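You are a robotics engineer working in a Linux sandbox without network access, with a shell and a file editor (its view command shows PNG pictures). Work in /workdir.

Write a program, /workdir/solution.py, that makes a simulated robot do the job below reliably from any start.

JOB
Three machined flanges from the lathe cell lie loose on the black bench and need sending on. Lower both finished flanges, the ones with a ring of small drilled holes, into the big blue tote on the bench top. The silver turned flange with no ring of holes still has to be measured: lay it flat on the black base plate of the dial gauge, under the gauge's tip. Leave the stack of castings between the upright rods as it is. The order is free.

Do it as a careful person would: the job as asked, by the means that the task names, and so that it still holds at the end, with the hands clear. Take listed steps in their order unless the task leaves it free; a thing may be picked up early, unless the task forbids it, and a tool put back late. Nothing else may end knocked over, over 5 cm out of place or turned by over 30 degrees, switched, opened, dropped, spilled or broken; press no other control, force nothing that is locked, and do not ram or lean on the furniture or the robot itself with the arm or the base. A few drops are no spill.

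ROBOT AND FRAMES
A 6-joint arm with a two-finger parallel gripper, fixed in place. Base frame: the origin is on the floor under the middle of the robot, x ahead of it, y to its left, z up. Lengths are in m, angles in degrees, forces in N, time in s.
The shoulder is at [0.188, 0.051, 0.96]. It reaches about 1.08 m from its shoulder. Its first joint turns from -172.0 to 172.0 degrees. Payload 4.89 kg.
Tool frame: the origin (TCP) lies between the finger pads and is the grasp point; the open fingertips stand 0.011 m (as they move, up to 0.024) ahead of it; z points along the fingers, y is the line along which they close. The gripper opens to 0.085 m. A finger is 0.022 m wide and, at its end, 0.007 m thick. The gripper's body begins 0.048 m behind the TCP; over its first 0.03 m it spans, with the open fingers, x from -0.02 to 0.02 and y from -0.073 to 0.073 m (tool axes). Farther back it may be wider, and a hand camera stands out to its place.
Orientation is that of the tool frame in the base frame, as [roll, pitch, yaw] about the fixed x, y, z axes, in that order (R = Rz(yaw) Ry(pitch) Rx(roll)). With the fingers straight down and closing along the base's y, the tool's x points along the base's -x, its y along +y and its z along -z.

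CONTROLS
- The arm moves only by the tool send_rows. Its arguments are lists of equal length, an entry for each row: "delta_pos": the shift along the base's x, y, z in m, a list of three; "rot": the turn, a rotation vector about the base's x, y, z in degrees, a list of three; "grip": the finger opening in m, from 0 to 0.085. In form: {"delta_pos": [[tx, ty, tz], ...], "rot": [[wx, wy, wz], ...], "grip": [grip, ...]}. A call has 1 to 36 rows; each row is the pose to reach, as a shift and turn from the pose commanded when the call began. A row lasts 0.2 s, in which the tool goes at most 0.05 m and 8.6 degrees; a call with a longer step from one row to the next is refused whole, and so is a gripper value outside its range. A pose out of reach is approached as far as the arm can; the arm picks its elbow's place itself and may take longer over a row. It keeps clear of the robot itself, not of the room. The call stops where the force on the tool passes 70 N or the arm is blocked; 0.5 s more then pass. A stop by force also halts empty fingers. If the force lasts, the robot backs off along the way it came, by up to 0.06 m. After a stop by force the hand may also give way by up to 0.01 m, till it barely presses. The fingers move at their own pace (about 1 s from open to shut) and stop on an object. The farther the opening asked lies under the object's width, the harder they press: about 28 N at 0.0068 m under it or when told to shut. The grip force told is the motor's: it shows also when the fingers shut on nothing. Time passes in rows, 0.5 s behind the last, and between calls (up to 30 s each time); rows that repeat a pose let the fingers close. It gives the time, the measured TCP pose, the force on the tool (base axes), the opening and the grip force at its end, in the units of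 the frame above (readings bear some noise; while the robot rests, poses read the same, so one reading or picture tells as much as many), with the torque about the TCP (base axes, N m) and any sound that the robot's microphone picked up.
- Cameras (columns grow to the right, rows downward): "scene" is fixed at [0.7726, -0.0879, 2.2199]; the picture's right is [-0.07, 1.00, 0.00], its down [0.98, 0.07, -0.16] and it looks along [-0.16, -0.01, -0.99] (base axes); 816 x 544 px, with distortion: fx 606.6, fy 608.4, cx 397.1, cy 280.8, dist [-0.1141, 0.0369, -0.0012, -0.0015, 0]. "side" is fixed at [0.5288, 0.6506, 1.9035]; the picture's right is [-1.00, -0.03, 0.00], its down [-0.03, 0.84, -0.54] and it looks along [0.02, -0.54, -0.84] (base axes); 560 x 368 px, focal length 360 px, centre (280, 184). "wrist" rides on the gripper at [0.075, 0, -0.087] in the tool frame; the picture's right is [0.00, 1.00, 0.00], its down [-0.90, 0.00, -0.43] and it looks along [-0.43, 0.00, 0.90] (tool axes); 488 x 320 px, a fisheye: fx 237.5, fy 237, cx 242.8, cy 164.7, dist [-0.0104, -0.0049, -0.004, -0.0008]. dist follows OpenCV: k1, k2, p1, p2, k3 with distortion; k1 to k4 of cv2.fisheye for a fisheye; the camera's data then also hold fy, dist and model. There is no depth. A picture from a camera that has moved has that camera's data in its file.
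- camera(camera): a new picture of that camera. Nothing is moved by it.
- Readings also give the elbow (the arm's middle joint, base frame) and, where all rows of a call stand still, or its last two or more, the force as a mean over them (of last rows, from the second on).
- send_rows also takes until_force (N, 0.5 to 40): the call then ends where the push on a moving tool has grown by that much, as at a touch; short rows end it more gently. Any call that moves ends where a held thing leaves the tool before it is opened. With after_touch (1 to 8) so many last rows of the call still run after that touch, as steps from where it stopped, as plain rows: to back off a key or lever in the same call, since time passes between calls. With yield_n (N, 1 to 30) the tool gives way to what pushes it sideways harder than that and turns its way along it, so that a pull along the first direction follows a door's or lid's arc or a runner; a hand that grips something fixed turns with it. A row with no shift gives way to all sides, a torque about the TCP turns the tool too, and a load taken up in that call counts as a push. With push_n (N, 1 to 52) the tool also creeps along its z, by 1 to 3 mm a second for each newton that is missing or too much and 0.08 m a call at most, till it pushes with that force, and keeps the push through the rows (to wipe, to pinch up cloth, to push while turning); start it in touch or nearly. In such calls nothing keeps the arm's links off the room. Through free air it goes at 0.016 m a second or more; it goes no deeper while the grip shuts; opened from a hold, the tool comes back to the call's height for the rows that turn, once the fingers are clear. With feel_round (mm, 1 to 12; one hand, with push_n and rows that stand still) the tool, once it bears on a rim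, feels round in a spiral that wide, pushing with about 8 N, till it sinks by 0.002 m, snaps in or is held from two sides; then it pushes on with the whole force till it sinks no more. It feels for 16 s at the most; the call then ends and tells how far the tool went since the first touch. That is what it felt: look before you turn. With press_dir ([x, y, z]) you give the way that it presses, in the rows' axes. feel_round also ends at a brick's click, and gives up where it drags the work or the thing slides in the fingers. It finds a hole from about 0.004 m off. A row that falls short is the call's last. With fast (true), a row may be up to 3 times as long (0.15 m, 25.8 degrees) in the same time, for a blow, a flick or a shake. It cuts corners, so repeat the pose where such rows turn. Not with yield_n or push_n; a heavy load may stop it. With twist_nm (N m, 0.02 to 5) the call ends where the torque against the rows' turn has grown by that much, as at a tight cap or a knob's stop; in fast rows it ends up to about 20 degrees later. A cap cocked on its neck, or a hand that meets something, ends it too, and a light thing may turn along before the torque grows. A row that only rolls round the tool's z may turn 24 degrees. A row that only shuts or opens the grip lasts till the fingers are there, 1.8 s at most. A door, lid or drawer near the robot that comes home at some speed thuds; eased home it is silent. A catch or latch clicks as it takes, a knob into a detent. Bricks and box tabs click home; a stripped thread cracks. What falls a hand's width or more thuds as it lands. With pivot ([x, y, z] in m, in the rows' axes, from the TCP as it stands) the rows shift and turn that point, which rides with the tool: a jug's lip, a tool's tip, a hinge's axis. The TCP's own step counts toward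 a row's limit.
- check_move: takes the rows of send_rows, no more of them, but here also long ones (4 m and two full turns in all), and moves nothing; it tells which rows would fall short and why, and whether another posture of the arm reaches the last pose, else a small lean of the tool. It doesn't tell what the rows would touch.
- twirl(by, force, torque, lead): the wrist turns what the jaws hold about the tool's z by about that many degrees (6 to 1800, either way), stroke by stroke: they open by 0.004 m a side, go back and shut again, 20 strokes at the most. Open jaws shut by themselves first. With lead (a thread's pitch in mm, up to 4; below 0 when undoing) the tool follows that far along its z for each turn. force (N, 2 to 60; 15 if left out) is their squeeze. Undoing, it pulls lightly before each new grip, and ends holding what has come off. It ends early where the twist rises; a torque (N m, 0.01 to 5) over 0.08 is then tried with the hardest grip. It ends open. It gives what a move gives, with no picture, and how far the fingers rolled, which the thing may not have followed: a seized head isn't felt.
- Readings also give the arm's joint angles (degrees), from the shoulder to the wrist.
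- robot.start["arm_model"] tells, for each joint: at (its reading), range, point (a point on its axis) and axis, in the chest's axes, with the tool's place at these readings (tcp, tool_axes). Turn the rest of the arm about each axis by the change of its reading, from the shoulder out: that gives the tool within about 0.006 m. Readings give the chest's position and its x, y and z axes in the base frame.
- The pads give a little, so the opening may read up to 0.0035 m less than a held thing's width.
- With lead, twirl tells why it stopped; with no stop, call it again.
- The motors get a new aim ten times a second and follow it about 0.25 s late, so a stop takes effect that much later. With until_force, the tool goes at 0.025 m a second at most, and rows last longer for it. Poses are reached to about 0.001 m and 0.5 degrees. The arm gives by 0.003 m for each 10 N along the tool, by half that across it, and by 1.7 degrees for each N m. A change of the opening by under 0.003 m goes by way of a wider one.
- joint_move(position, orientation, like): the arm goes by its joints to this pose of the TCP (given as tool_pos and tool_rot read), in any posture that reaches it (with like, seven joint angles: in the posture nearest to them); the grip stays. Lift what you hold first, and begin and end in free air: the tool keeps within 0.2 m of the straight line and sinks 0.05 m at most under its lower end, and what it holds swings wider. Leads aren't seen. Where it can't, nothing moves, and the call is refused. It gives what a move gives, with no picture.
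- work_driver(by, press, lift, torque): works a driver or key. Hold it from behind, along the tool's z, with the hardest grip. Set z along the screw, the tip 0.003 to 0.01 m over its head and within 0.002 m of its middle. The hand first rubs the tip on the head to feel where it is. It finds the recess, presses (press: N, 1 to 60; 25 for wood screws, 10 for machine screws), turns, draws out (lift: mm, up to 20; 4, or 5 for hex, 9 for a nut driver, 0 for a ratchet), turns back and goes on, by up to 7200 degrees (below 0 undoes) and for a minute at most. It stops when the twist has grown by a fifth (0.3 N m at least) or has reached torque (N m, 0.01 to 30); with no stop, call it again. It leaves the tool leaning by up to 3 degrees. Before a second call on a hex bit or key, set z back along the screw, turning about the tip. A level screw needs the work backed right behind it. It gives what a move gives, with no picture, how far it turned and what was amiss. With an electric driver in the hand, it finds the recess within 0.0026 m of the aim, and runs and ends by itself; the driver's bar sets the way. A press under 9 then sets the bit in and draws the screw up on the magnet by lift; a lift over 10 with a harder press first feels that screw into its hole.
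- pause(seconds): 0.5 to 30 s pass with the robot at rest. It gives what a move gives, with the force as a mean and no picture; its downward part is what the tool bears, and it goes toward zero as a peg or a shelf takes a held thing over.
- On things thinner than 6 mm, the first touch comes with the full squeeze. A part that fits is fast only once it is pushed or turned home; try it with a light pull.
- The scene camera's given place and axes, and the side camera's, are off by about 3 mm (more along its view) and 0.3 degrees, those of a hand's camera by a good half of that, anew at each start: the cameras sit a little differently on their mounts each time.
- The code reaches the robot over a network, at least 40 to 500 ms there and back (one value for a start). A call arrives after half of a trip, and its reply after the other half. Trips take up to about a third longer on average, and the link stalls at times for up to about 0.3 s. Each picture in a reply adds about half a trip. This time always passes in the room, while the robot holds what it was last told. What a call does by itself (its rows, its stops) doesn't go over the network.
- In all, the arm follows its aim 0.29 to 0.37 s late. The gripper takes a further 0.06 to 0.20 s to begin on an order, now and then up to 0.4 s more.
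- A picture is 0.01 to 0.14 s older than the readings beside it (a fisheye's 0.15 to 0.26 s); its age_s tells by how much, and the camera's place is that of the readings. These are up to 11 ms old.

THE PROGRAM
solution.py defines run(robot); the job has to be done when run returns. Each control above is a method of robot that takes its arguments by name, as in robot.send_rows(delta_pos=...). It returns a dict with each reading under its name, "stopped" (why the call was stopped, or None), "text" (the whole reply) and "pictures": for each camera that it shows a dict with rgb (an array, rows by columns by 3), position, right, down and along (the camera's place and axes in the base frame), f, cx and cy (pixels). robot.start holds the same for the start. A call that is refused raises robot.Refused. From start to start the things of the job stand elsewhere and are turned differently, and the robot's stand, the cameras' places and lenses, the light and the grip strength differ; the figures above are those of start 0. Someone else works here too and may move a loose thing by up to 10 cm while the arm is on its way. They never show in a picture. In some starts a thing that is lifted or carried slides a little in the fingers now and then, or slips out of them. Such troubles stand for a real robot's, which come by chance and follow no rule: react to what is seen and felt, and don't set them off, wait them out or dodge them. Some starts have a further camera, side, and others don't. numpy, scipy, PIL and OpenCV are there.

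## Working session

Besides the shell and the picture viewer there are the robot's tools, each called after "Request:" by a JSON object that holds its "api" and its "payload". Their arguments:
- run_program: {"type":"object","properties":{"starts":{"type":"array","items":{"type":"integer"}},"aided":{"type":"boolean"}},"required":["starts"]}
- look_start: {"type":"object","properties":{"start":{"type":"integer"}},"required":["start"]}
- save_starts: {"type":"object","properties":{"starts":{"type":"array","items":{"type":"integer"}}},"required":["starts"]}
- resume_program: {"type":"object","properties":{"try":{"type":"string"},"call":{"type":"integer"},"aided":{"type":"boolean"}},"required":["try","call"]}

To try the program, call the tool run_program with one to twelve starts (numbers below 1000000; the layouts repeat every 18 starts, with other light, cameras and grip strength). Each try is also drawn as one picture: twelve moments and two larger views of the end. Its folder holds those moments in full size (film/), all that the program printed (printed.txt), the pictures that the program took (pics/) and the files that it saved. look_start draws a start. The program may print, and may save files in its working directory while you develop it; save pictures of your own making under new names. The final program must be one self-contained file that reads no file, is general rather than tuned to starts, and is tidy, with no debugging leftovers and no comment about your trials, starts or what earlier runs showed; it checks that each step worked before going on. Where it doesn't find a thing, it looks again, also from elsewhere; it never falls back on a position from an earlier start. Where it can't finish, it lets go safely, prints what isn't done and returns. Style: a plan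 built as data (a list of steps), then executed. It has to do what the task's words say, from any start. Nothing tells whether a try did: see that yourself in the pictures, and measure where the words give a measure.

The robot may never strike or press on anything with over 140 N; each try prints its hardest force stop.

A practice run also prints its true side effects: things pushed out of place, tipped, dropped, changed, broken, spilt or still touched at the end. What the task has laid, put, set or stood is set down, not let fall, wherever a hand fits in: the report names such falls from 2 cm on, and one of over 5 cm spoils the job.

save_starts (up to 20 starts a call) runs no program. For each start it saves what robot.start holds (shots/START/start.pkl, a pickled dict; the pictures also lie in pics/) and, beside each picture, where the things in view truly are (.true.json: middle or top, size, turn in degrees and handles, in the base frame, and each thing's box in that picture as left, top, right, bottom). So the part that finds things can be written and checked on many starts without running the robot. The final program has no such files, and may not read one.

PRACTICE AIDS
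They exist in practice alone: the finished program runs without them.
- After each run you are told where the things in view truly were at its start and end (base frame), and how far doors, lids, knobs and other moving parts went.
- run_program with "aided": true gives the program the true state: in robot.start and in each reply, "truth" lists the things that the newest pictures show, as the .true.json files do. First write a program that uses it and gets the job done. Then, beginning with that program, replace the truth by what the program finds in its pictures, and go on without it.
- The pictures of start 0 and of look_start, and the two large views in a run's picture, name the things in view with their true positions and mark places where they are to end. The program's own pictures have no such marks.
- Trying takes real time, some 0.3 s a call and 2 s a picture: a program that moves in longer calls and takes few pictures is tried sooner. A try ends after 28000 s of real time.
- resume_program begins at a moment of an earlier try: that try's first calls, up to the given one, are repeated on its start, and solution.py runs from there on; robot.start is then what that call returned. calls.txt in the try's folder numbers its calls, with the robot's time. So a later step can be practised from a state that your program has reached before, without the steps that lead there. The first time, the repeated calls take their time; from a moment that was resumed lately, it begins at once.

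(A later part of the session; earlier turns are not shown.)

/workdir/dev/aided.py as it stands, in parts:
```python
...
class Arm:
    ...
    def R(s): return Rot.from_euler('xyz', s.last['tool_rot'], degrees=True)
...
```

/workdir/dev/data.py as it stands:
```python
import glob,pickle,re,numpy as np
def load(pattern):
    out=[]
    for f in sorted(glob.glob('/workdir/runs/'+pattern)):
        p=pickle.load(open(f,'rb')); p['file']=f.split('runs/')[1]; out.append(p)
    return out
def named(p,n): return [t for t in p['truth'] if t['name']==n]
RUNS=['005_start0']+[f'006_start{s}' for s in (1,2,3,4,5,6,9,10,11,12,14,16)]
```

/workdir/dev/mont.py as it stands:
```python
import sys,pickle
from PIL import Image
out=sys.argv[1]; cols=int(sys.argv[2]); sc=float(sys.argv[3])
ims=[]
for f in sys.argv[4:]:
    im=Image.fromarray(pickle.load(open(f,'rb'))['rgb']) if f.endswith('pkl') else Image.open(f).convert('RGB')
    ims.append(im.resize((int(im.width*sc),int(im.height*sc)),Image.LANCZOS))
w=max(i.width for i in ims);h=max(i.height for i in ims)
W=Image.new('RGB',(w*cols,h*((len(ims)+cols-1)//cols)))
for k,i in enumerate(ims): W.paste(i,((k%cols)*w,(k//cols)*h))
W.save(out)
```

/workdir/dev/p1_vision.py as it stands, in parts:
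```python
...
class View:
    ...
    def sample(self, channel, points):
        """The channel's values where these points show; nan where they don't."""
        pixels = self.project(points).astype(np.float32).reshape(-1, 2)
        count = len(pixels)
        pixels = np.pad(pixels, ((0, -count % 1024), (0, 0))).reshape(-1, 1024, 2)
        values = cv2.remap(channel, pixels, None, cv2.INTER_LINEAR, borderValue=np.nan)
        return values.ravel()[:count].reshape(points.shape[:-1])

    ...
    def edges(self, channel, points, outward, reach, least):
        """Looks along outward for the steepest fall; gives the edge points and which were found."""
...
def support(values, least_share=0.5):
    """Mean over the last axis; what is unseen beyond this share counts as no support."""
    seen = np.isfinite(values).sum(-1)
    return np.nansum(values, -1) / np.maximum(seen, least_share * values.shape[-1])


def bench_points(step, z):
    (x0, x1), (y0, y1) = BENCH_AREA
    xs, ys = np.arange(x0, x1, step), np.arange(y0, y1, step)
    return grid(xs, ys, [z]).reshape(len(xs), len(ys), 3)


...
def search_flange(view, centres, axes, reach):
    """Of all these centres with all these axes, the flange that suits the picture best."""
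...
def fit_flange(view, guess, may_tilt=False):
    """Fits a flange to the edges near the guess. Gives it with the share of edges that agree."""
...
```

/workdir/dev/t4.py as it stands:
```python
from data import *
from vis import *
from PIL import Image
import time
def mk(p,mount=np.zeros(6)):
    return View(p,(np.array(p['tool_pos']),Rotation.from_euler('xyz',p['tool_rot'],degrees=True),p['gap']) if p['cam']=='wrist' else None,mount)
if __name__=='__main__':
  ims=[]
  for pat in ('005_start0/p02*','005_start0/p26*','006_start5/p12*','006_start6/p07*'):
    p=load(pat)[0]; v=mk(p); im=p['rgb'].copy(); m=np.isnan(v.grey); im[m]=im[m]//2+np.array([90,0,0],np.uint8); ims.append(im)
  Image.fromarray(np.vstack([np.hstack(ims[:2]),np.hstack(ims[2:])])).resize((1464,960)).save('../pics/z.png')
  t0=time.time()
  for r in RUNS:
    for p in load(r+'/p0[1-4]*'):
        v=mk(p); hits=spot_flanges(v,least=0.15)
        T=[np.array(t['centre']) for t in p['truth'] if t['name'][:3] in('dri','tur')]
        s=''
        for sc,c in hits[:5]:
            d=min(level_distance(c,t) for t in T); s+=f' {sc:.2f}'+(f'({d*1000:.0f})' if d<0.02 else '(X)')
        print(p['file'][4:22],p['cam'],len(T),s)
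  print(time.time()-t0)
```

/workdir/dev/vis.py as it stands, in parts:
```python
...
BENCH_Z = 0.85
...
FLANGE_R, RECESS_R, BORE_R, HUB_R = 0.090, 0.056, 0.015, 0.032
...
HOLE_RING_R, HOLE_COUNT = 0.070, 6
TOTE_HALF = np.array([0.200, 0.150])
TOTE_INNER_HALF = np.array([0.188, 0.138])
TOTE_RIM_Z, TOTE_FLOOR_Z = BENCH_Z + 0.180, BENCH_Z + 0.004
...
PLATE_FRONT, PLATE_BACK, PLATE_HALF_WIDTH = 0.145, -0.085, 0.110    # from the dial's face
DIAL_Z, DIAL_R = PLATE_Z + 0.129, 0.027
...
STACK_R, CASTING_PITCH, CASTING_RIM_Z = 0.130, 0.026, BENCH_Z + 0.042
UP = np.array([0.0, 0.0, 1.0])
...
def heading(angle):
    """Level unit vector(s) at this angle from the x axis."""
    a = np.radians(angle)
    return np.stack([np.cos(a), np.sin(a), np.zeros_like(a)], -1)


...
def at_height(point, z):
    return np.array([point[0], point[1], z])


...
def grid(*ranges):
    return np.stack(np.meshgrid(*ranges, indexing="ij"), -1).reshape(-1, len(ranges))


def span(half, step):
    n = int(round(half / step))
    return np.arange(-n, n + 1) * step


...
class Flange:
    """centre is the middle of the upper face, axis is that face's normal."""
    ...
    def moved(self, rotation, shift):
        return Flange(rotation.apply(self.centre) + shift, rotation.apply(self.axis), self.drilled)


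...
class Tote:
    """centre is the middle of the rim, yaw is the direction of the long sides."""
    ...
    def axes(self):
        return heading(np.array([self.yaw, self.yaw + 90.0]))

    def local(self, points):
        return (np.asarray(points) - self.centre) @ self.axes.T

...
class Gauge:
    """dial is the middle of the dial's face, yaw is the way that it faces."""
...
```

View /workdir/pics/a.png

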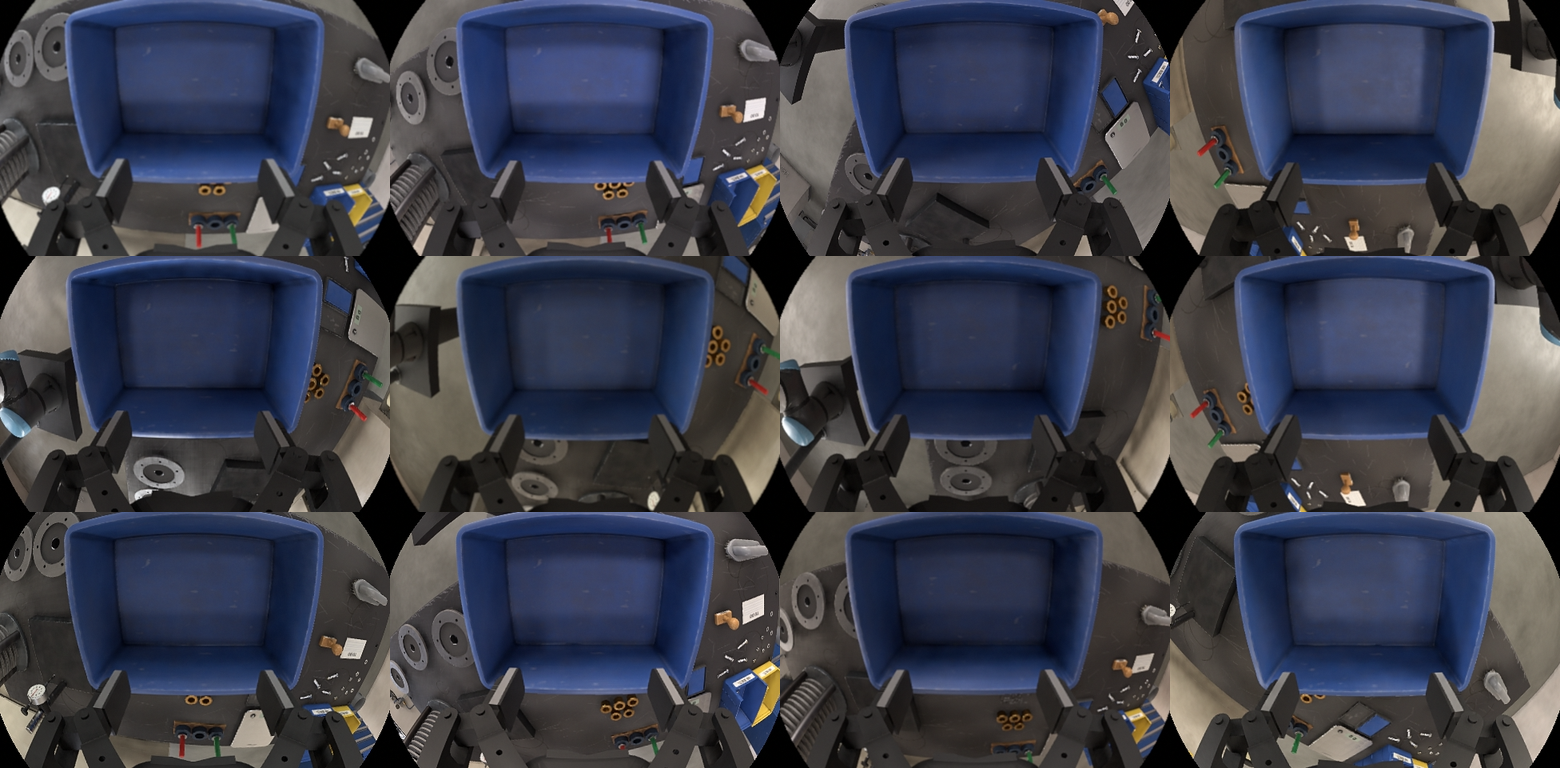

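View /workdir/pics/b.png

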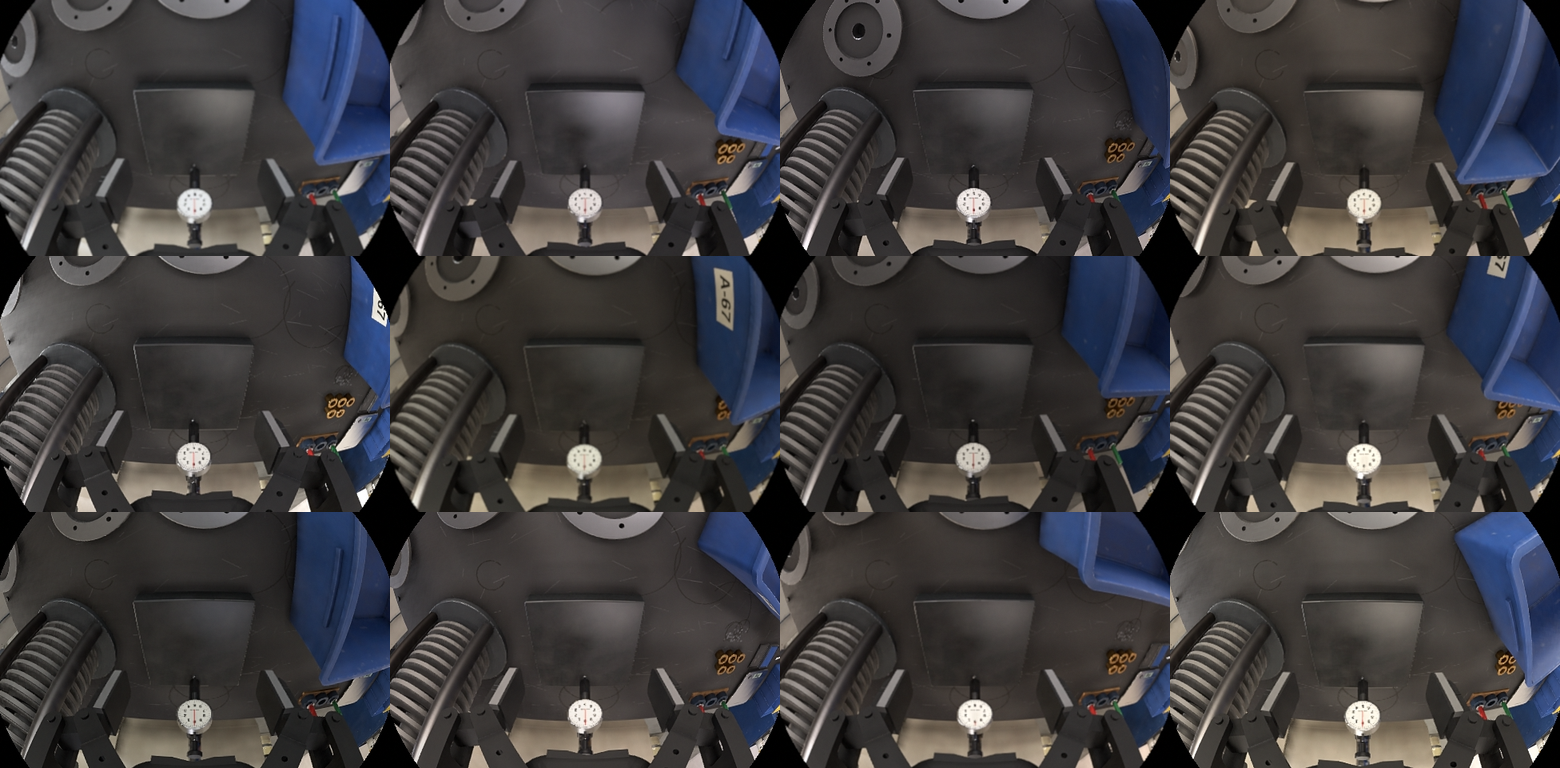

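```bash
cd /workdir/dev; cat > p2_find.py <<'EOF'


# ------------------------------------------------------------------ finding the tote

def spot_tote(views):
    """The rectangle at rim height that is blue in all views, with a score up to 1."""
    step = 0.005
    points = bench_points(step, TOTE_RIM_Z)
    blue = np.array([np.clip(view.sample(view.blue, points) / 0.3, 0, 1) for view in views])
    seen = np.isfinite(blue).sum(0)
    share = np.nansum(blue, 0) / np.maximum(seen, 1)
    votes = np.where(seen > 0, 2 * share ** 2 - 1, 0).astype(np.float32)
    offsets = grid(span(0.28, step), span(0.28, step), [0.0])
    best = (-np.inf, None)
    for yaw in np.arange(-90.0, 90.0, 3.0):
        distance = Tote(np.zeros(3), yaw).outside(offsets).reshape(2 * [int(np.sqrt(len(offsets)))])
        inside, border = distance < 0, (distance > 0) & (distance < 0.03)
        kernel = 0.7 * inside / inside.sum() - 0.3 * border / border.sum()
        score = cv2.filter2D(votes, -1, kernel, borderType=cv2.BORDER_CONSTANT)
        if score.max() > best[0]:
            best = (score.max(), Tote(points.reshape(-1, 3)[score.argmax()], yaw))
    return best


def tote_outline(view, tote):
    """The edges that bound the tote in this view: for each side its rim, or its foot if the wall shows."""
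    eye = tote.local(view.origin)
    for k, sign in ((0, 1), (0, -1), (1, 1), (1, -1)):
        wall_shows = sign * eye[k] > TOTE_HALF[k] + 0.05 * (view.origin[2] - TOTE_RIM_Z)
        half, z = (TOTE_FOOT_HALF, BENCH_Z) if wall_shows else (TOTE_HALF, TOTE_RIM_Z)
        yield k, sign, half[k], z


def fit_tote(views, guess):
    """Fits the tote's outline to the edges of the blue. Gives it with the agreeing share of each pair of sides."""
    def posed(p):
        return Tote(guess.centre + [p[0], p[1], 0.0], guess.yaw + 100 * p[2])

    def misfit(p):
        tote = posed(p)
        return np.concatenate([sign * tote.local(hits)[:, k] - half for k, sign, half, hits in sides])

    count = 30
    p = np.zeros(3)
    for reach in (0.03, 0.015, 0.008):
        tote, sides = posed(p), []
        for view in views:
            for k, sign, half, z in tote_outline(view, tote):
                outward = np.tile(sign * tote.axes[k], (count, 1))
                along = np.linspace(-0.85, 0.85, count)[:, None] * TOTE_HALF[1 - k] * tote.axes[1 - k]
                points = at_height(tote.centre, z) + half * outward + along
                hits, found, _ = view.edges(view.blue, points, outward, reach, 0.12)
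                sides.append((k, sign, half, hits[found]))
        if sum(len(side[3]) for side in sides) < 20:
            return guess, 0.0
        fit = least_squares(misfit, p, loss="cauchy", f_scale=reach / 4, x_scale=0.01)
        p = fit.x
    direction = np.concatenate([np.full(len(hits), k) for k, _, _, hits in sides])
    agrees = np.abs(fit.fun) < 0.004
    return posed(p), min(agrees[direction == k].sum() for k in (0, 1)) / (2 * count)


# ------------------------------------------------------------------ finding the gauge and the stack

def dial_evidence(view, centres, yaw, margin):
    """How much a white upright disc at each of these places stands out from what is round it."""
    angles = np.radians(np.arange(0, 360, 22.5))[:, None]
    outward = np.cos(angles) * heading(yaw + 90.0) + np.sin(angles) * UP
    inside = view.sample(view.grey, centres[..., None, :] + (DIAL_R - margin) * outward)
    outside = view.sample(view.grey, centres[..., None, :] + (DIAL_R + margin) * outward)
    white = np.clip((inside - np.nanpercentile(view.grey, 99.9)) / 0.8 + 1.2, 0, 1)
    return support(white * np.clip((inside - outside) / 0.6, 0, 1), 0.75), np.isfinite(inside).mean(-1)


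def spot_dials(views):
    """Places that look like the gauge's dial, the likeliest first."""
    points = bench_points(0.006, DIAL_Z)
    evidence, seen = np.sum([dial_evidence(view, points, 180.0, 0.012) for view in views], 0)
    score = (evidence / np.maximum(seen, 2)).astype(np.float32)
    peaks = (score > 0.2) & (score == cv2.dilate(score, np.ones((31, 31), np.uint8)))
    return sorted(zip(score[peaks], points[peaks]), key=lambda hit: -hit[0])


def plate_evidence(view, gauge):
    """How clearly the front and the sides of the gauge's base plate show as lines."""
    ahead, across = heading(gauge.yaw), heading(gauge.yaw + 90.0)
    t = np.linspace(-0.9, 0.9, 24)[:, None]
    lines = [(gauge.ahead(PLATE_FRONT) + t * PLATE_HALF_WIDTH * across, ahead)]
    lines += [(gauge.ahead(PLATE_FRONT / 2) + t * PLATE_FRONT / 2 * ahead + s * PLATE_HALF_WIDTH * across, across)
              for s in (-1, 1)]
    scores = []
    for points, normal in lines:
        profile = view.sample(view.grey, points + span(0.003, 0.0015)[:, None, None] * normal)
        scores.append(support(np.clip(np.ptp(profile, axis=0) / 0.25, 0, 1)))
    return np.average(scores, weights=[2, 1, 1])


def fit_gauge(view, dial):
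    """The gauge near this place in a close view, with the evidence for its dial and its plate."""
    for reach, step, margin in ((0.06, 0.003, 0.008), (0.006, 0.001, 0.004)):
        centres = dial + grid(span(reach, step), span(reach, step), [0.0])
        evidence, _ = dial_evidence(view, centres, 180.0, margin)
        dial = centres[evidence > 0.95 * evidence.max()].mean(0) if evidence.max() > 0 else dial
    options = [Gauge(dial + shift * heading(yaw), yaw) for yaw in 180 + span(30, 1.5) for shift in span(0.008, 0.002)]
    scores = [plate_evidence(view, option) for option in options]
    return options[np.argmax(scores)], evidence.max(), max(scores)


def spot_stack(views):
    """The foot of the stack of castings, known by the even pitch of their rims, with a score."""
    centres = bench_points(0.008, 0.0).reshape(-1, 3)
    heights = CASTING_RIM_Z + np.arange(8, 44) * CASTING_PITCH / 4
    wave = np.exp(2j * np.pi * (heights - CASTING_RIM_Z) / CASTING_PITCH)
    total = np.zeros(len(centres))
    for view in views:
        towards = np.degrees(np.arctan2(*(view.origin - centres)[:, 1::-1].T))
        for angle in (-60, -40, -20, 0, 20, 40, 60):
            side = centres + FLANGE_R * heading(towards + angle)
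            profile = view.sample(view.grey, side[:, None] + heights[:, None] * UP)
            stripes = np.clip((profile[:, 1:-1] - (profile[:, :-2] + profile[:, 2:]) / 2) / 0.1, -1, 1)
            total += support(stripes * wave.real[1:-1], 1.0) / 7
    return total.max(), at_height(centres[total.argmax()], BENCH_Z)
EOF
sed -i 's/^TOTE_INNER_HALF = .*/&\nTOTE_FOOT_HALF = np.array([0.192, 0.142])/' p0_head.py
cat p0_head.py p1_vision.py p2_find.py > vis.py
cat > t6.py <<'EOF'
from t4 import *
import warnings
M=pickle.load(open('mounts.pkl','rb')); print(type(M), list(M)[:3])
for r in RUNS:
    m=M[r]
    P=load(r+'/p0[1-6]*'); V=[mk(p,m if p['cam']=='wrist' else np.zeros(6)) for p in P]
    T=named(P[5],'finished parts box')[0]; tc=np.array(T['centre']); 
    def err(t): return f"({(t.centre[0]-tc[0])*1e3:.1f},{(t.centre[1]-tc[1])*1e3:.1f},{(t.yaw-T['yaw']+90)%180-90:.1f})"
    t0=time.time(); sc,t=spot_tote(V[:4]); t1=time.time()-t0
    s=f'{r} {sc:.2f} {err(t)} {t1:.1f}s'
    for vs in ([V[5]],[V[3]],V[:3]):
        f,q=fit_tote(vs,t); s+=f' | {q:.2f}{err(f)}'
    print(s)
EOF
python3 t6.py
```

```text
<class 'dict'> ['005_start0', '006_start1', '006_start2']
005_start0 0.93 (0.0,-1.0,0.0) 0.6s | 0.83(0.1,-0.1,-0.2) | 1.00(-4.1,-2.0,-0.0) | 1.28(3.1,3.1,0.3)
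006_start1 0.86 (-5.0,-4.0,-2.0) 0.6s | 0.40(0.8,0.3,-0.3) | 0.50(0.1,0.1,-0.1) | 1.62(1.7,1.6,0.1)
006_start2 0.85 (-4.0,-3.0,-1.0) 0.6s | 0.43(1.3,0.8,0.1) | 0.50(-1.2,-4.4,0.0) | 1.28(1.8,2.0,0.0)
006_start3 0.86 (0.0,0.0,1.0) 0.8s | 0.40(1.0,0.2,0.3) | 1.00(-2.6,0.4,0.6) | 1.58(-0.4,3.8,0.4)
006_start4 0.84 (-6.0,-3.0,-1.0) 0.6s | 0.47(0.5,0.2,0.1) | 0.65(-2.6,-1.2,0.1) | 1.78(0.4,1.9,0.1)
006_start5 0.83 (-1.0,-4.0,-2.0) 0.6s | 0.30(0.2,-1.8,-0.3) | 0.50(-8.4,6.6,0.1) | 1.13(3.1,-0.3,0.1)
006_start6 0.89 (-1.0,-2.0,-1.0) 0.6s | 0.43(0.5,-0.6,-0.2) | 0.73(-1.6,-4.8,-0.6) | 1.25(3.1,-1.5,-0.5)
006_start9 0.93 (-5.0,-2.0,-1.0) 0.6s | 0.40(1.3,-1.0,-0.3) | 0.62(-5.2,5.5,-0.0) | 1.13(1.6,0.2,-0.6)
006_start10 0.87 (4.0,-6.0,1.0) 0.6s | 0.40(1.0,0.5,0.7) | 0.97(1.9,-6.0,1.0) | 1.03(2.4,1.4,0.2)
006_start11 0.81 (-7.0,-2.0,-1.0) 0.6s | 0.40(0.6,1.0,-0.2) | 0.50(-0.5,2.1,-0.2) | 1.35(1.9,3.0,0.1)
006_start12 0.87 (1.0,1.0,0.0) 0.6s | 0.35(1.9,-1.4,-0.6) | 0.62(-0.4,4.1,-0.2) | 1.40(3.4,1.7,0.2)
006_start14 0.93 (0.0,-2.0,0.0) 0.6s | 0.42(0.5,0.8,0.1) | 0.90(3.5,-3.3,0.2) | 1.42(4.6,1.6,0.1)
006_start16 0.89 (1.0,-2.0,-1.0) 0.6s | 0.40(1.2,-1.2,-0.3) | 0.87(1.9,4.5,0.2) | 1.45(0.4,2.3,-0.0)
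```

```bash
cd /workdir/dev; cat > t7.py <<'EOF'
from t4 import *
from collections import defaultdict
M=pickle.load(open('mounts.pkl','rb'))
res=defaultdict(list)
for r in RUNS:
    m=M[r]
    P=[p for p in load(r+'/p0[1-8]*') if p['cam']=='wrist']
    T=named(load(r+'/p06*')[0],'finished parts box')[0]; tote=Tote(at_height(T['centre'],TOTE_RIM_Z),T['yaw'])
    for p in P:
        view=mk(p,m)
        for k,sign,half,z in tote_outline(view,tote):
            outward=np.tile(sign*tote.axes[k],(30,1)); along=np.linspace(-0.85,0.85,30)[:,None]*TOTE_HALF[1-k]*tote.axes[1-k]
            hits,found,_=view.edges(view.blue,at_height(tote.centre,z)+half*outward+along,outward,0.012,0.12)
            if found.sum()>10:
                eye=sign*tote.local(view.origin)[k]-half
                res[(k,z)].append((eye/(view.origin[2]-z),np.median(sign*tote.local(hits[found])[:,k]-half)*1000))
for key,v in res.items():
    v=np.array(v); print(key,len(v),'fit slope,offset',np.polyfit(v[:,0],v[:,1],1).round(1), 'range',v[:,0].min().round(2),v[:,0].max().round(2))
    o=np.argsort(v[:,0]); print('  ',[ (round(a[:,0].mean(),2).item(),round(np.median(a[:,1]),1).item(), round(np.std(a[:,1]),1).item()) for a in np.array_split(v[o],5)])
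EOF
python3 t7.py
cat > t8.py <<'EOF'
from t4 import *
M=pickle.load(open('mounts.pkl','rb'))
for r in RUNS:
    m=M[r]
    P=load(r+'/p0[1-5]*'); V=[mk(p,m if p['cam']=='wrist' else np.zeros(6)) for p in P]
    g=np.array(named(P[4],'gauge table')[0]['top'])
    t0=time.time(); hits=spot_dials(V[:4]); t1=time.time()
    s=f'{r} '+' '.join(f'{sc:.2f}({(c[0]-g[0]-0.06)*1e3:.0f},{(c[1]-g[1])*1e3:.0f})' for sc,c in hits[:3])
    G,e1,e2=fit_gauge(V[4],hits[0][1]); t2=time.time()
    s+=f' | {((G.seat-g)*1e3).round(1)} {G.yaw} {e1:.2f} {e2:.2f}'
    sc,c=spot_stack(V[:3]); t3=time.time()
    s+=f' | {sc:.2f} {((c-g-[0.035,-0.315,0])[:2]*1e3).round(0)} t {t1-t0:.1f} {t2-t1:.1f} {t3-t2:.1f}'
    print(s)
EOF
python3 t8.py
```

```text
(0, 1.03) 57 fit slope,offset [-1.4  0.5] range -1.74 -0.01
   [(-1.46, 3.3, 2.9), (-0.96, 1.9, 0.8), (-0.78, 1.0, 0.6), (-0.76, 1.2, 0.7), (-0.38, 1.6, 0.9)]
(1, 0.85) 43 fit slope,offset [ 0.1 -2.7] range 0.07 1.22
   [(0.11, -1.7, 1.8), (0.28, -2.5, 0.9), (0.47, -2.9, 1.9), (0.7, -3.8, 0.8), (1.06, -2.0, 2.0)]
(1, 1.03) 49 fit slope,offset [-0.3  1.8] range -1.83 0.03
   [(-1.42, 2.8, 2.5), (-1.0, 3.0, 1.2), (-0.87, 1.3, 0.5), (-0.58, 2.4, 1.6), (-0.15, 1.2, 1.6)]
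(0, 0.85) 35 fit slope,offset [-2.2 -1.8] range 0.07 1.21
   [(0.12, -1.1, 1.1), (0.27, -2.7, 0.9), (0.5, -3.6, 1.5), (0.76, -3.3, 1.1), (1.08, -4.1, 1.3)]
005_start0 1.01(-3,-4) 0.46(3,812) 0.39(-75,668) | [ 0.6 -2.4  0. ] 181.5 0.97 0.80 | 0.84 [ 0. -1.] t 1.3 0.7 4.6
006_start1 0.93(-3,-4) 0.48(-81,-514) 0.40(-363,38) | [-4.  0.  0.] 180.0 0.87 0.94 | 0.73 [ 0. -1.] t 1.1 0.8 3.8
006_start2 0.79(-3,-2) 0.38(-297,730) 0.36(-75,766) | [-2.9 -2.1  0. ] 181.5 0.85 0.86 | 0.75 [ 0. -5.] t 1.2 0.6 4.1
006_start3 0.91(1,0) 0.46(-95,774) 0.41(43,-480) | [-1.2 -1.2  0. ] 181.5 0.94 0.84 | 0.67 [-2. -3.] t 1.2 0.8 3.9
006_start4 0.92(-3,-6) 0.41(-75,744) 0.38(-291,762) | [-4.6 -0.4  0. ] 180.0 0.91 0.81 | 0.87 [ 0. -3.] t 1.2 0.7 3.8
006_start5 0.84(-1,2) 0.41(-43,-616) 0.32(-283,782) | [-1.6 -2.4  0. ] 181.5 0.89 0.94 | 0.48 [ 2. -1.] t 1.1 0.7 4.8
006_start6 0.94(-5,-4) 0.42(-89,668) 0.41(-311,782) | [-4.5 -0.7  0. ] 180.0 0.91 0.90 | 0.77 [-2. -1.] t 1.5 0.7 3.9
006_start9 0.97(-3,4) 0.62(-81,754) 0.38(-297,736) | [-4.1 -1.2  0. ] 180.0 0.93 0.90 | 0.73 [ 0. -5.] t 1.3 0.7 4.0
006_start10 0.76(5,0) 0.45(-37,-648) 0.42(-349,-234) | [-1.5 -0.7  0. ] 180.0 0.90 0.79 | 0.85 [ 2. -3.] t 1.2 0.7 3.9
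006_start11 0.94(-3,-6) 0.39(-81,750) 0.39(-297,750) | [1. 1. 0.] 180.0 0.88 0.99 | 0.66 [ 0. -3.] t 1.6 0.9 4.5
006_start12 0.99(-7,-6) 0.42(-55,762) 0.38(-283,768) | [ 1.6 -0.9  0. ] 180.0 0.91 0.80 | 0.80 [ 2. -3.] t 2.0 0.7 3.6
006_start14 0.95(1,0) 0.64(-95,774) 0.53(-95,654) | [-5.5 -0.4  0. ] 180.0 0.96 0.93 | 0.72 [-2. -3.] t 1.3 0.7 3.8
006_start16 0.89(3,0) 0.39(-399,-150) 0.39(-297,744) | [-2.9 -1.6  0. ] 180.0 0.84 0.88 | 0.74 [ 0. -3.] t 1.3 0.7 4.3
```

```bash
cd /workdir/dev; cat > t9.py <<'EOF'
from t4 import *
M=pickle.load(open('mounts.pkl','rb'))
import matplotlib
EOF
cat > t9.py <<'EOF'
from t4 import *
M=pickle.load(open('mounts.pkl','rb'))
# floor creases
prof={}
for r in RUNS[1:]:
    p=load(r+'/p06*')[0]; v=mk(p,M[r]); T=named(p,'finished parts box')[0]; tote=Tote(at_height(T['centre'],TOTE_FLOOR_Z),T['yaw'])
    s=r
    for k in (0,1):
        for sign in (1,-1):
            off=TOTE_HALF[k]+np.arange(-0.04,0.005,0.0005)
            al=np.linspace(-0.6,0.6,40)*TOTE_HALF[1-k]
            pts=tote.centre+off[:,None,None]*sign*tote.axes[k]+al[None,:,None]*tote.axes[1-k]
            g=np.nanmean(v.sample(v.grey,pts),1); d=np.abs(g[4:]-g[:-4])
            s+=f' k{k}: {off[2:-2][np.nanargmax(d)]*1e3:.1f} min {off[np.nanargmin(g)]*1e3:.1f}'
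    print(s)
for r in RUNS:
    p=load(r+'/p05*')[0]; v=mk(p,M[r]); g=np.array(named(p,'gauge table')[0]['top']); dial=at_height(g+[0.06,0,0],DIAL_Z)
    centres=dial+grid(span(0.01,0.001),span(0.01,0.001),[0.0]); ev,_=dial_evidence(v,centres,180.,0.004)
    d=centres[ev>0.95*ev.max()].mean(0)
    sh=span(0.012,0.001); e=[plate_evidence(v,Gauge(dial+[x,0,0],180.)) for x in sh]
    print(r,((d-dial)*1e3).round(1),np.round(e,1)[::2])
EOF
python3 t9.py; cd ..; python3 dev/mont.py pics/a.png 4 0.8 runs/005_start0/p{15,17,24,26,40,47,48,49,50,51,52,29}_*
```

```text
006_start1 k0: 186.5 min 190.0 k0: 182.0 min 186.5 k1: 136.5 min 133.5 k1: 135.5 min 140.5
006_start2 k0: 185.5 min 189.5 k0: 184.5 min 189.0 k1: 138.0 min 135.0 k1: 136.0 min 139.5
006_start3 k0: 183.0 min 187.0 k0: 185.5 min 189.0 k1: 133.5 min 137.0 k1: 138.0 min 135.5
006_start4 k0: 186.5 min 189.0 k0: 185.5 min 189.0 k1: 134.0 min 137.5 k1: 132.0 min 135.5
006_start5 k0: 184.5 min 188.0 k0: 183.5 min 187.0 k1: 133.5 min 135.5 k1: 133.0 min 138.0
006_start6 k0: 185.5 min 189.5 k0: 182.5 min 186.0 k1: 134.5 min 137.5 k1: 132.0 min 137.0
006_start9 k0: 183.0 min 188.0 k0: 185.5 min 188.5 k1: 133.5 min 137.0 k1: 134.0 min 136.0
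006_start10 k0: 186.5 min 190.0 k0: 185.5 min 188.0 k1: 133.5 min 137.0 k1: 133.5 min 137.5
006_start11 k0: 186.5 min 189.5 k0: 182.5 min 186.5 k1: 136.5 min 134.5 k1: 137.0 min 140.5
006_start12 k0: 185.0 min 188.5 k0: 184.5 min 189.0 k1: 136.0 min 133.5 k1: 137.0 min 138.5
006_start14 k0: 182.0 min 186.5 k0: 186.0 min 189.5 k1: 136.0 min 137.5 k1: 136.5 min 133.5
006_start16 k0: 184.0 min 187.5 k0: 185.0 min 188.0 k1: 133.0 min 136.0 k1: 135.0 min 138.5
005_start0 [ 0.5 -1.   0. ] [0.5 0.4 0.5 0.5 0.7 0.7 0.7 0.7 0.7 0.6 0.3 0.3 0.3]
006_start1 [-1.4  0.3 -0. ] [0.6 0.7 0.7 0.8 0.9 0.9 0.9 0.9 0.8 0.7 0.5 0.5 0.5]
006_start2 [-0.  -0.6 -0. ] [0.6 0.6 0.6 0.7 0.8 0.8 0.8 0.8 0.7 0.6 0.4 0.3 0.3]
006_start3 [0.8 0.4 0. ] [0.6 0.6 0.5 0.5 0.9 0.8 0.8 0.8 0.7 0.5 0.4 0.4 0.4]
006_start4 [-0.6 -0.4  0. ] [0.5 0.5 0.4 0.8 0.8 0.8 0.8 0.8 0.6 0.4 0.3 0.3 0.3]
006_start5 [ 0.3 -0.9  0. ] [0.6 0.7 0.6 0.7 0.9 0.9 0.9 0.9 0.7 0.5 0.5 0.5 0.5]
006_start6 [-0.3 -0.7  0. ] [0.6 0.6 0.6 0.8 0.9 0.9 0.9 0.8 0.7 0.6 0.4 0.4 0.4]
006_start9 [ 0.2 -0.8  0. ] [0.5 0.6 0.5 0.6 0.9 0.8 0.8 0.8 0.7 0.6 0.4 0.4 0.4]
006_start10 [ 0.7 -0.7  0. ] [0.5 0.5 0.5 0.6 0.8 0.8 0.8 0.8 0.7 0.5 0.3 0.3 0.3]
006_start11 [1.3 0.2 0. ] [0.8 0.8 0.9 0.8 1.  1.  1.  1.  0.9 0.8 0.6 0.5 0.5]
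006_start12 [ 1.5 -1.1  0. ] [0.5 0.5 0.5 0.4 0.8 0.8 0.8 0.8 0.6 0.5 0.3 0.3 0.3]
006_start14 [ 0.5 -0.2  0. ] [0.6 0.7 0.6 0.9 0.9 0.9 0.9 0.9 0.7 0.6 0.5 0.4 0.4]
006_start16 [ 1.1 -1.6  0. ] [0.6 0.6 0.7 0.6 0.8 0.8 0.8 0.8 0.7 0.6 0.4 0.3 0.3]
```

View /workdir/pics/a.png

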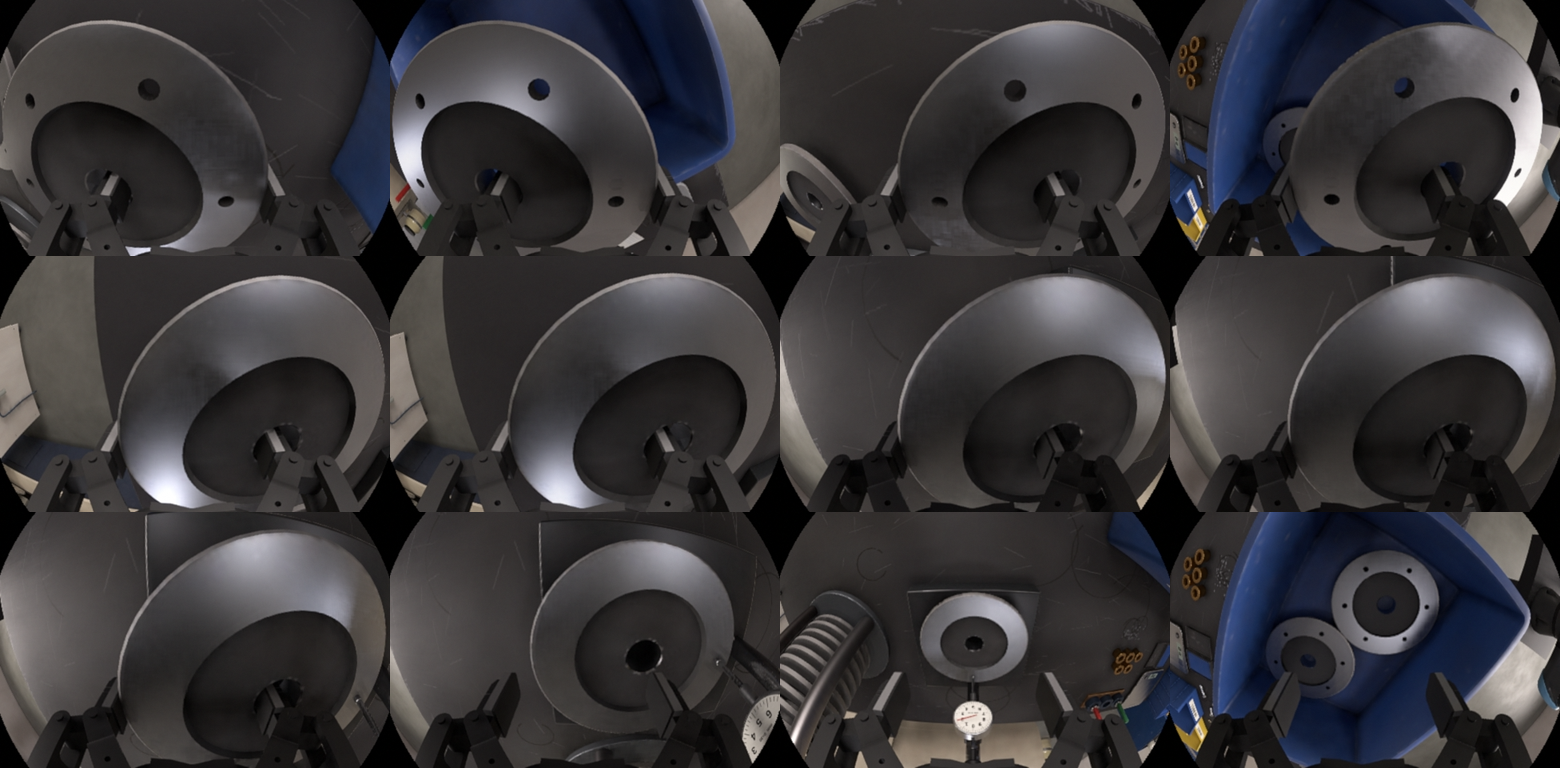

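```bash
cd /workdir/dev; python3 - <<'EOF'
import re
s=open('p2_find.py').read()
s=s.replace("""    options = [Gauge(dial + shift * heading(yaw), yaw) for yaw in 180 + span(30, 1.5) for shift in span(0.008, 0.002)]
    scores = [plate_evidence(view, option) for option in options]
    return options[np.argmax(scores)], evidence.max(), max(scores)
""","""    yaws = 180 + span(40, 0.5)
    scores = np.array([plate_evidence(view, Gauge(dial, yaw)) for yaw in yaws])
    return Gauge(dial, yaws[scores >= 0.95 * scores.max()].mean()), evidence.max(), scores.max()
""")
open('p2_find.py','w').write(s)
s=open('p0_head.py').read()
s=s.replace("TOTE_HALF = np.array([0.200, 0.150])","TOTE_HALF = np.array([0.2015, 0.1515])").replace("[0.192, 0.142]","[0.189, 0.139]")
open('p0_head.py','w').write(s)
EOF
cat p0_head.py p1_vision.py p2_find.py > vis.py; python3 t8.py | cut -d'|' -f2; python3 t6.py
cat > t10.py <<'EOF'
from t4 import *
M=pickle.load(open('mounts.pkl','rb'))
for n,side in ((15,1),(17,1),(24,-1),(26,-1),(40,-1),(47,-1),(48,-1),(49,-1),(50,-1)):
    p=load(f'005_start0/p{n}_*')[0]; v=mk(p,M['005_start0']); pos,R,gap=v.hand
    T=min([t for t in p['truth'] if t['name'][:3] in('dri','tur')],key=lambda t:np.linalg.norm(np.array(t['centre'])-pos))
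    side=np.sign(R.inv().apply(np.array(T['centre'])-pos)[1])
    nominal=Flange(np.array([0,side*0.05,-0.015]),-UP).moved(R,pos)
    t0=time.time()
    centres=nominal.centre+R.apply(grid(span(0.016,0.004),span(0.004,0.004),np.arange(-0.004,0.021,0.004)))
    axes=R.apply(Rotation.from_rotvec(grid(span(12,4),span(12,4),[0.]),degrees=True).apply(-UP))
    g=search_flange(v,centres,axes,0.003); t1=time.time()
    f,q=fit_flange(v,g,True); f0,q0=fit_flange(v,nominal,True)
    loc=f.moved(R.inv(),-R.inv().apply(pos))
    print(n,'q',round(q,2),round(q0,2),'err',((f.centre-0.016*f.axis-T['centre'])*1e3).round(1),((f0.centre-0.016*f0.axis-T['centre'])*1e3).round(1),'tilt',round(f.tilt,1),T['tilt'],'local',(loc.centre*1e3).round(1),np.degrees(loc.axis[:2]).round(1),gap,f'{t1-t0:.1f}s')
EOF
python3 t10.py
```

```text
 [ 0.6 -1.9  0. ] 181.0 0.97 0.82 
 [ 0.  -0.5  0. ] 180.5 0.87 0.94 
 [ 1.1 -0.7  0. ] 180.25 0.85 0.86 
 [ 0.8 -0.4  0. ] 180.75 0.94 0.86 
 [-0.6 -1.2  0. ] 180.75 0.91 0.81 
 [ 0.3 -1.5  0. ] 180.75 0.89 0.94 
 [-0.4 -1.2  0. ] 180.5 0.91 0.92 
 [-0.1 -1.7  0. ] 180.5 0.93 0.91 
 [ 0.5 -1.7  0. ] 181.0 0.90 0.78 
 [3.  0.5 0. ] 180.5 0.88 0.92 
 [ 1.6 -1.7  0. ] 180.75 0.91 0.82 
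 [ 0.5 -0.9  0. ] 180.5 0.96 0.93 
 [ 1.1 -2.1  0. ] 180.5 0.84 0.88 
<class 'dict'> ['005_start0', '006_start1', '006_start2']
005_start0 0.93 (0.0,-1.0,0.0) 0.6s | 0.83(0.3,-0.6,-0.3) | 1.00(-2.4,-4.6,-0.1) | 1.70(0.6,0.8,0.0)
006_start1 0.85 (-5.0,-4.0,1.0) 0.6s | 0.37(-0.1,0.4,-0.2) | 0.63(-1.8,-2.0,-0.0) | 1.62(-1.3,-0.8,0.1)
006_start2 0.85 (-4.0,-3.0,-1.0) 0.6s | 0.40(0.5,-0.1,-0.3) | 0.78(-3.5,-6.3,-0.0) | 1.60(-1.2,-0.0,-0.1)
006_start3 0.86 (0.0,0.0,1.0) 0.6s | 0.38(0.1,0.6,0.3) | 1.00(-1.4,-1.6,0.6) | 1.62(-1.4,0.4,0.4)
006_start4 0.84 (-6.0,-3.0,-1.0) 0.6s | 0.40(-0.1,-0.4,-0.2) | 0.97(-1.3,-3.5,0.2) | 1.83(-2.7,-0.5,-0.1)
006_start5 0.83 (-1.0,-4.0,1.0) 0.6s | 0.27(-0.2,-1.3,0.0) | 0.50(-5.7,3.7,0.2) | 1.15(1.0,-2.6,0.0)
006_start6 0.89 (-1.0,-2.0,-1.0) 0.7s | 0.42(0.1,-0.3,-0.0) | 0.73(-1.0,-4.0,-0.5) | 1.92(0.0,-0.3,-0.7)
006_start9 0.89 (-5.0,-2.0,-1.0) 0.6s | 0.38(-0.1,-0.9,-0.3) | 1.00(-6.9,3.2,-0.1) | 1.15(1.8,-1.7,-0.7)
006_start10 0.86 (4.0,-6.0,1.0) 0.6s | 0.37(0.8,-0.8,0.4) | 0.97(3.7,-8.4,1.0) | 0.98(0.7,-0.8,0.2)
006_start11 0.82 (-7.0,-2.0,-1.0) 0.7s | 0.37(-0.3,0.7,-0.3) | 0.50(-6.5,-0.2,-0.1) | 1.60(-0.6,0.2,-0.1)
006_start12 0.87 (1.0,1.0,0.0) 0.6s | 0.38(0.9,-0.7,-0.3) | 1.00(-2.7,2.7,-0.2) | 1.40(1.6,-0.3,0.0)
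006_start14 0.90 (0.0,-2.0,0.0) 0.6s | 0.40(-0.3,-0.3,0.1) | 1.00(3.0,-3.6,-0.1) | 1.45(2.0,-0.4,0.1)
006_start16 0.89 (1.0,-2.0,-1.0) 0.6s | 0.38(0.3,-1.7,-0.1) | 1.00(2.7,2.2,-0.0) | 1.70(-0.2,-1.1,-0.1)
15 q 0.83 0.83 err [ 0.4 -0.1  0.3] [ 0.4 -0.1  0.3] tilt 0.4 0 local [ -0.5 -50.6 -15.1] [-0.2 -0.2] 0.0789 0.3s
17 q 0.81 0.81 err [0.3 0.  0.4] [0.3 0.  0.4] tilt 0.5 0 local [ -0.4 -50.8 -14.8] [-0.2 -0.2] 0.0787 0.3s
24 q 0.94 0.94 err [ 1.  -0.3  0.7] [ 1.  -0.3  0.7] tilt 0.5 0 local [ -1.1  50.4 -15.4] [-0.2  0.3] 0.0785 0.3s
26 q 0.81 0.38 err [0.4 0.  0.1] [-1.4 -0.9  5.6] tilt 5.1 5 local [-0.4 50.6 -7.1] [-0.2  5. ] 0.0785 0.3s
40 q 0.93 0.93 err [ 1.2  0.6 -0.1] [ 1.2  0.6 -0.1] tilt 1.2 1 local [ -0.4  50.6 -14.9] [-0.2  0.6] 0.0783 0.3s
47 q 0.95 0.95 err [ 1.1  0.4 -0.1] [ 1.1  0.4 -0.1] tilt 0.4 0 local [  0.2  50.5 -14.6] [-0.3  0.2] 0.0778 0.3s
48 q 0.91 0.91 err [ 1.3 -0.4  0.7] [ 1.3 -0.4  0.7] tilt 0.3 0 local [  0.5  51.8 -14.9] [-0.   0.2] 0.0778 0.3s
49 q 0.86 0.86 err [ 0.3 -0.9  0.6] [ 0.3 -0.9  0.6] tilt 9.0 9 local [  0.3  51.3 -14.9] [0.1 0.1] 0.0778 0.4s
50 q 0.91 0.91 err [ 1.  -0.6 -0.1] [ 1.  -0.6 -0.1] tilt 9.2 9 local [  0.7  51.4 -14.8] [-0.   0.2] 0.0778 0.3s
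```

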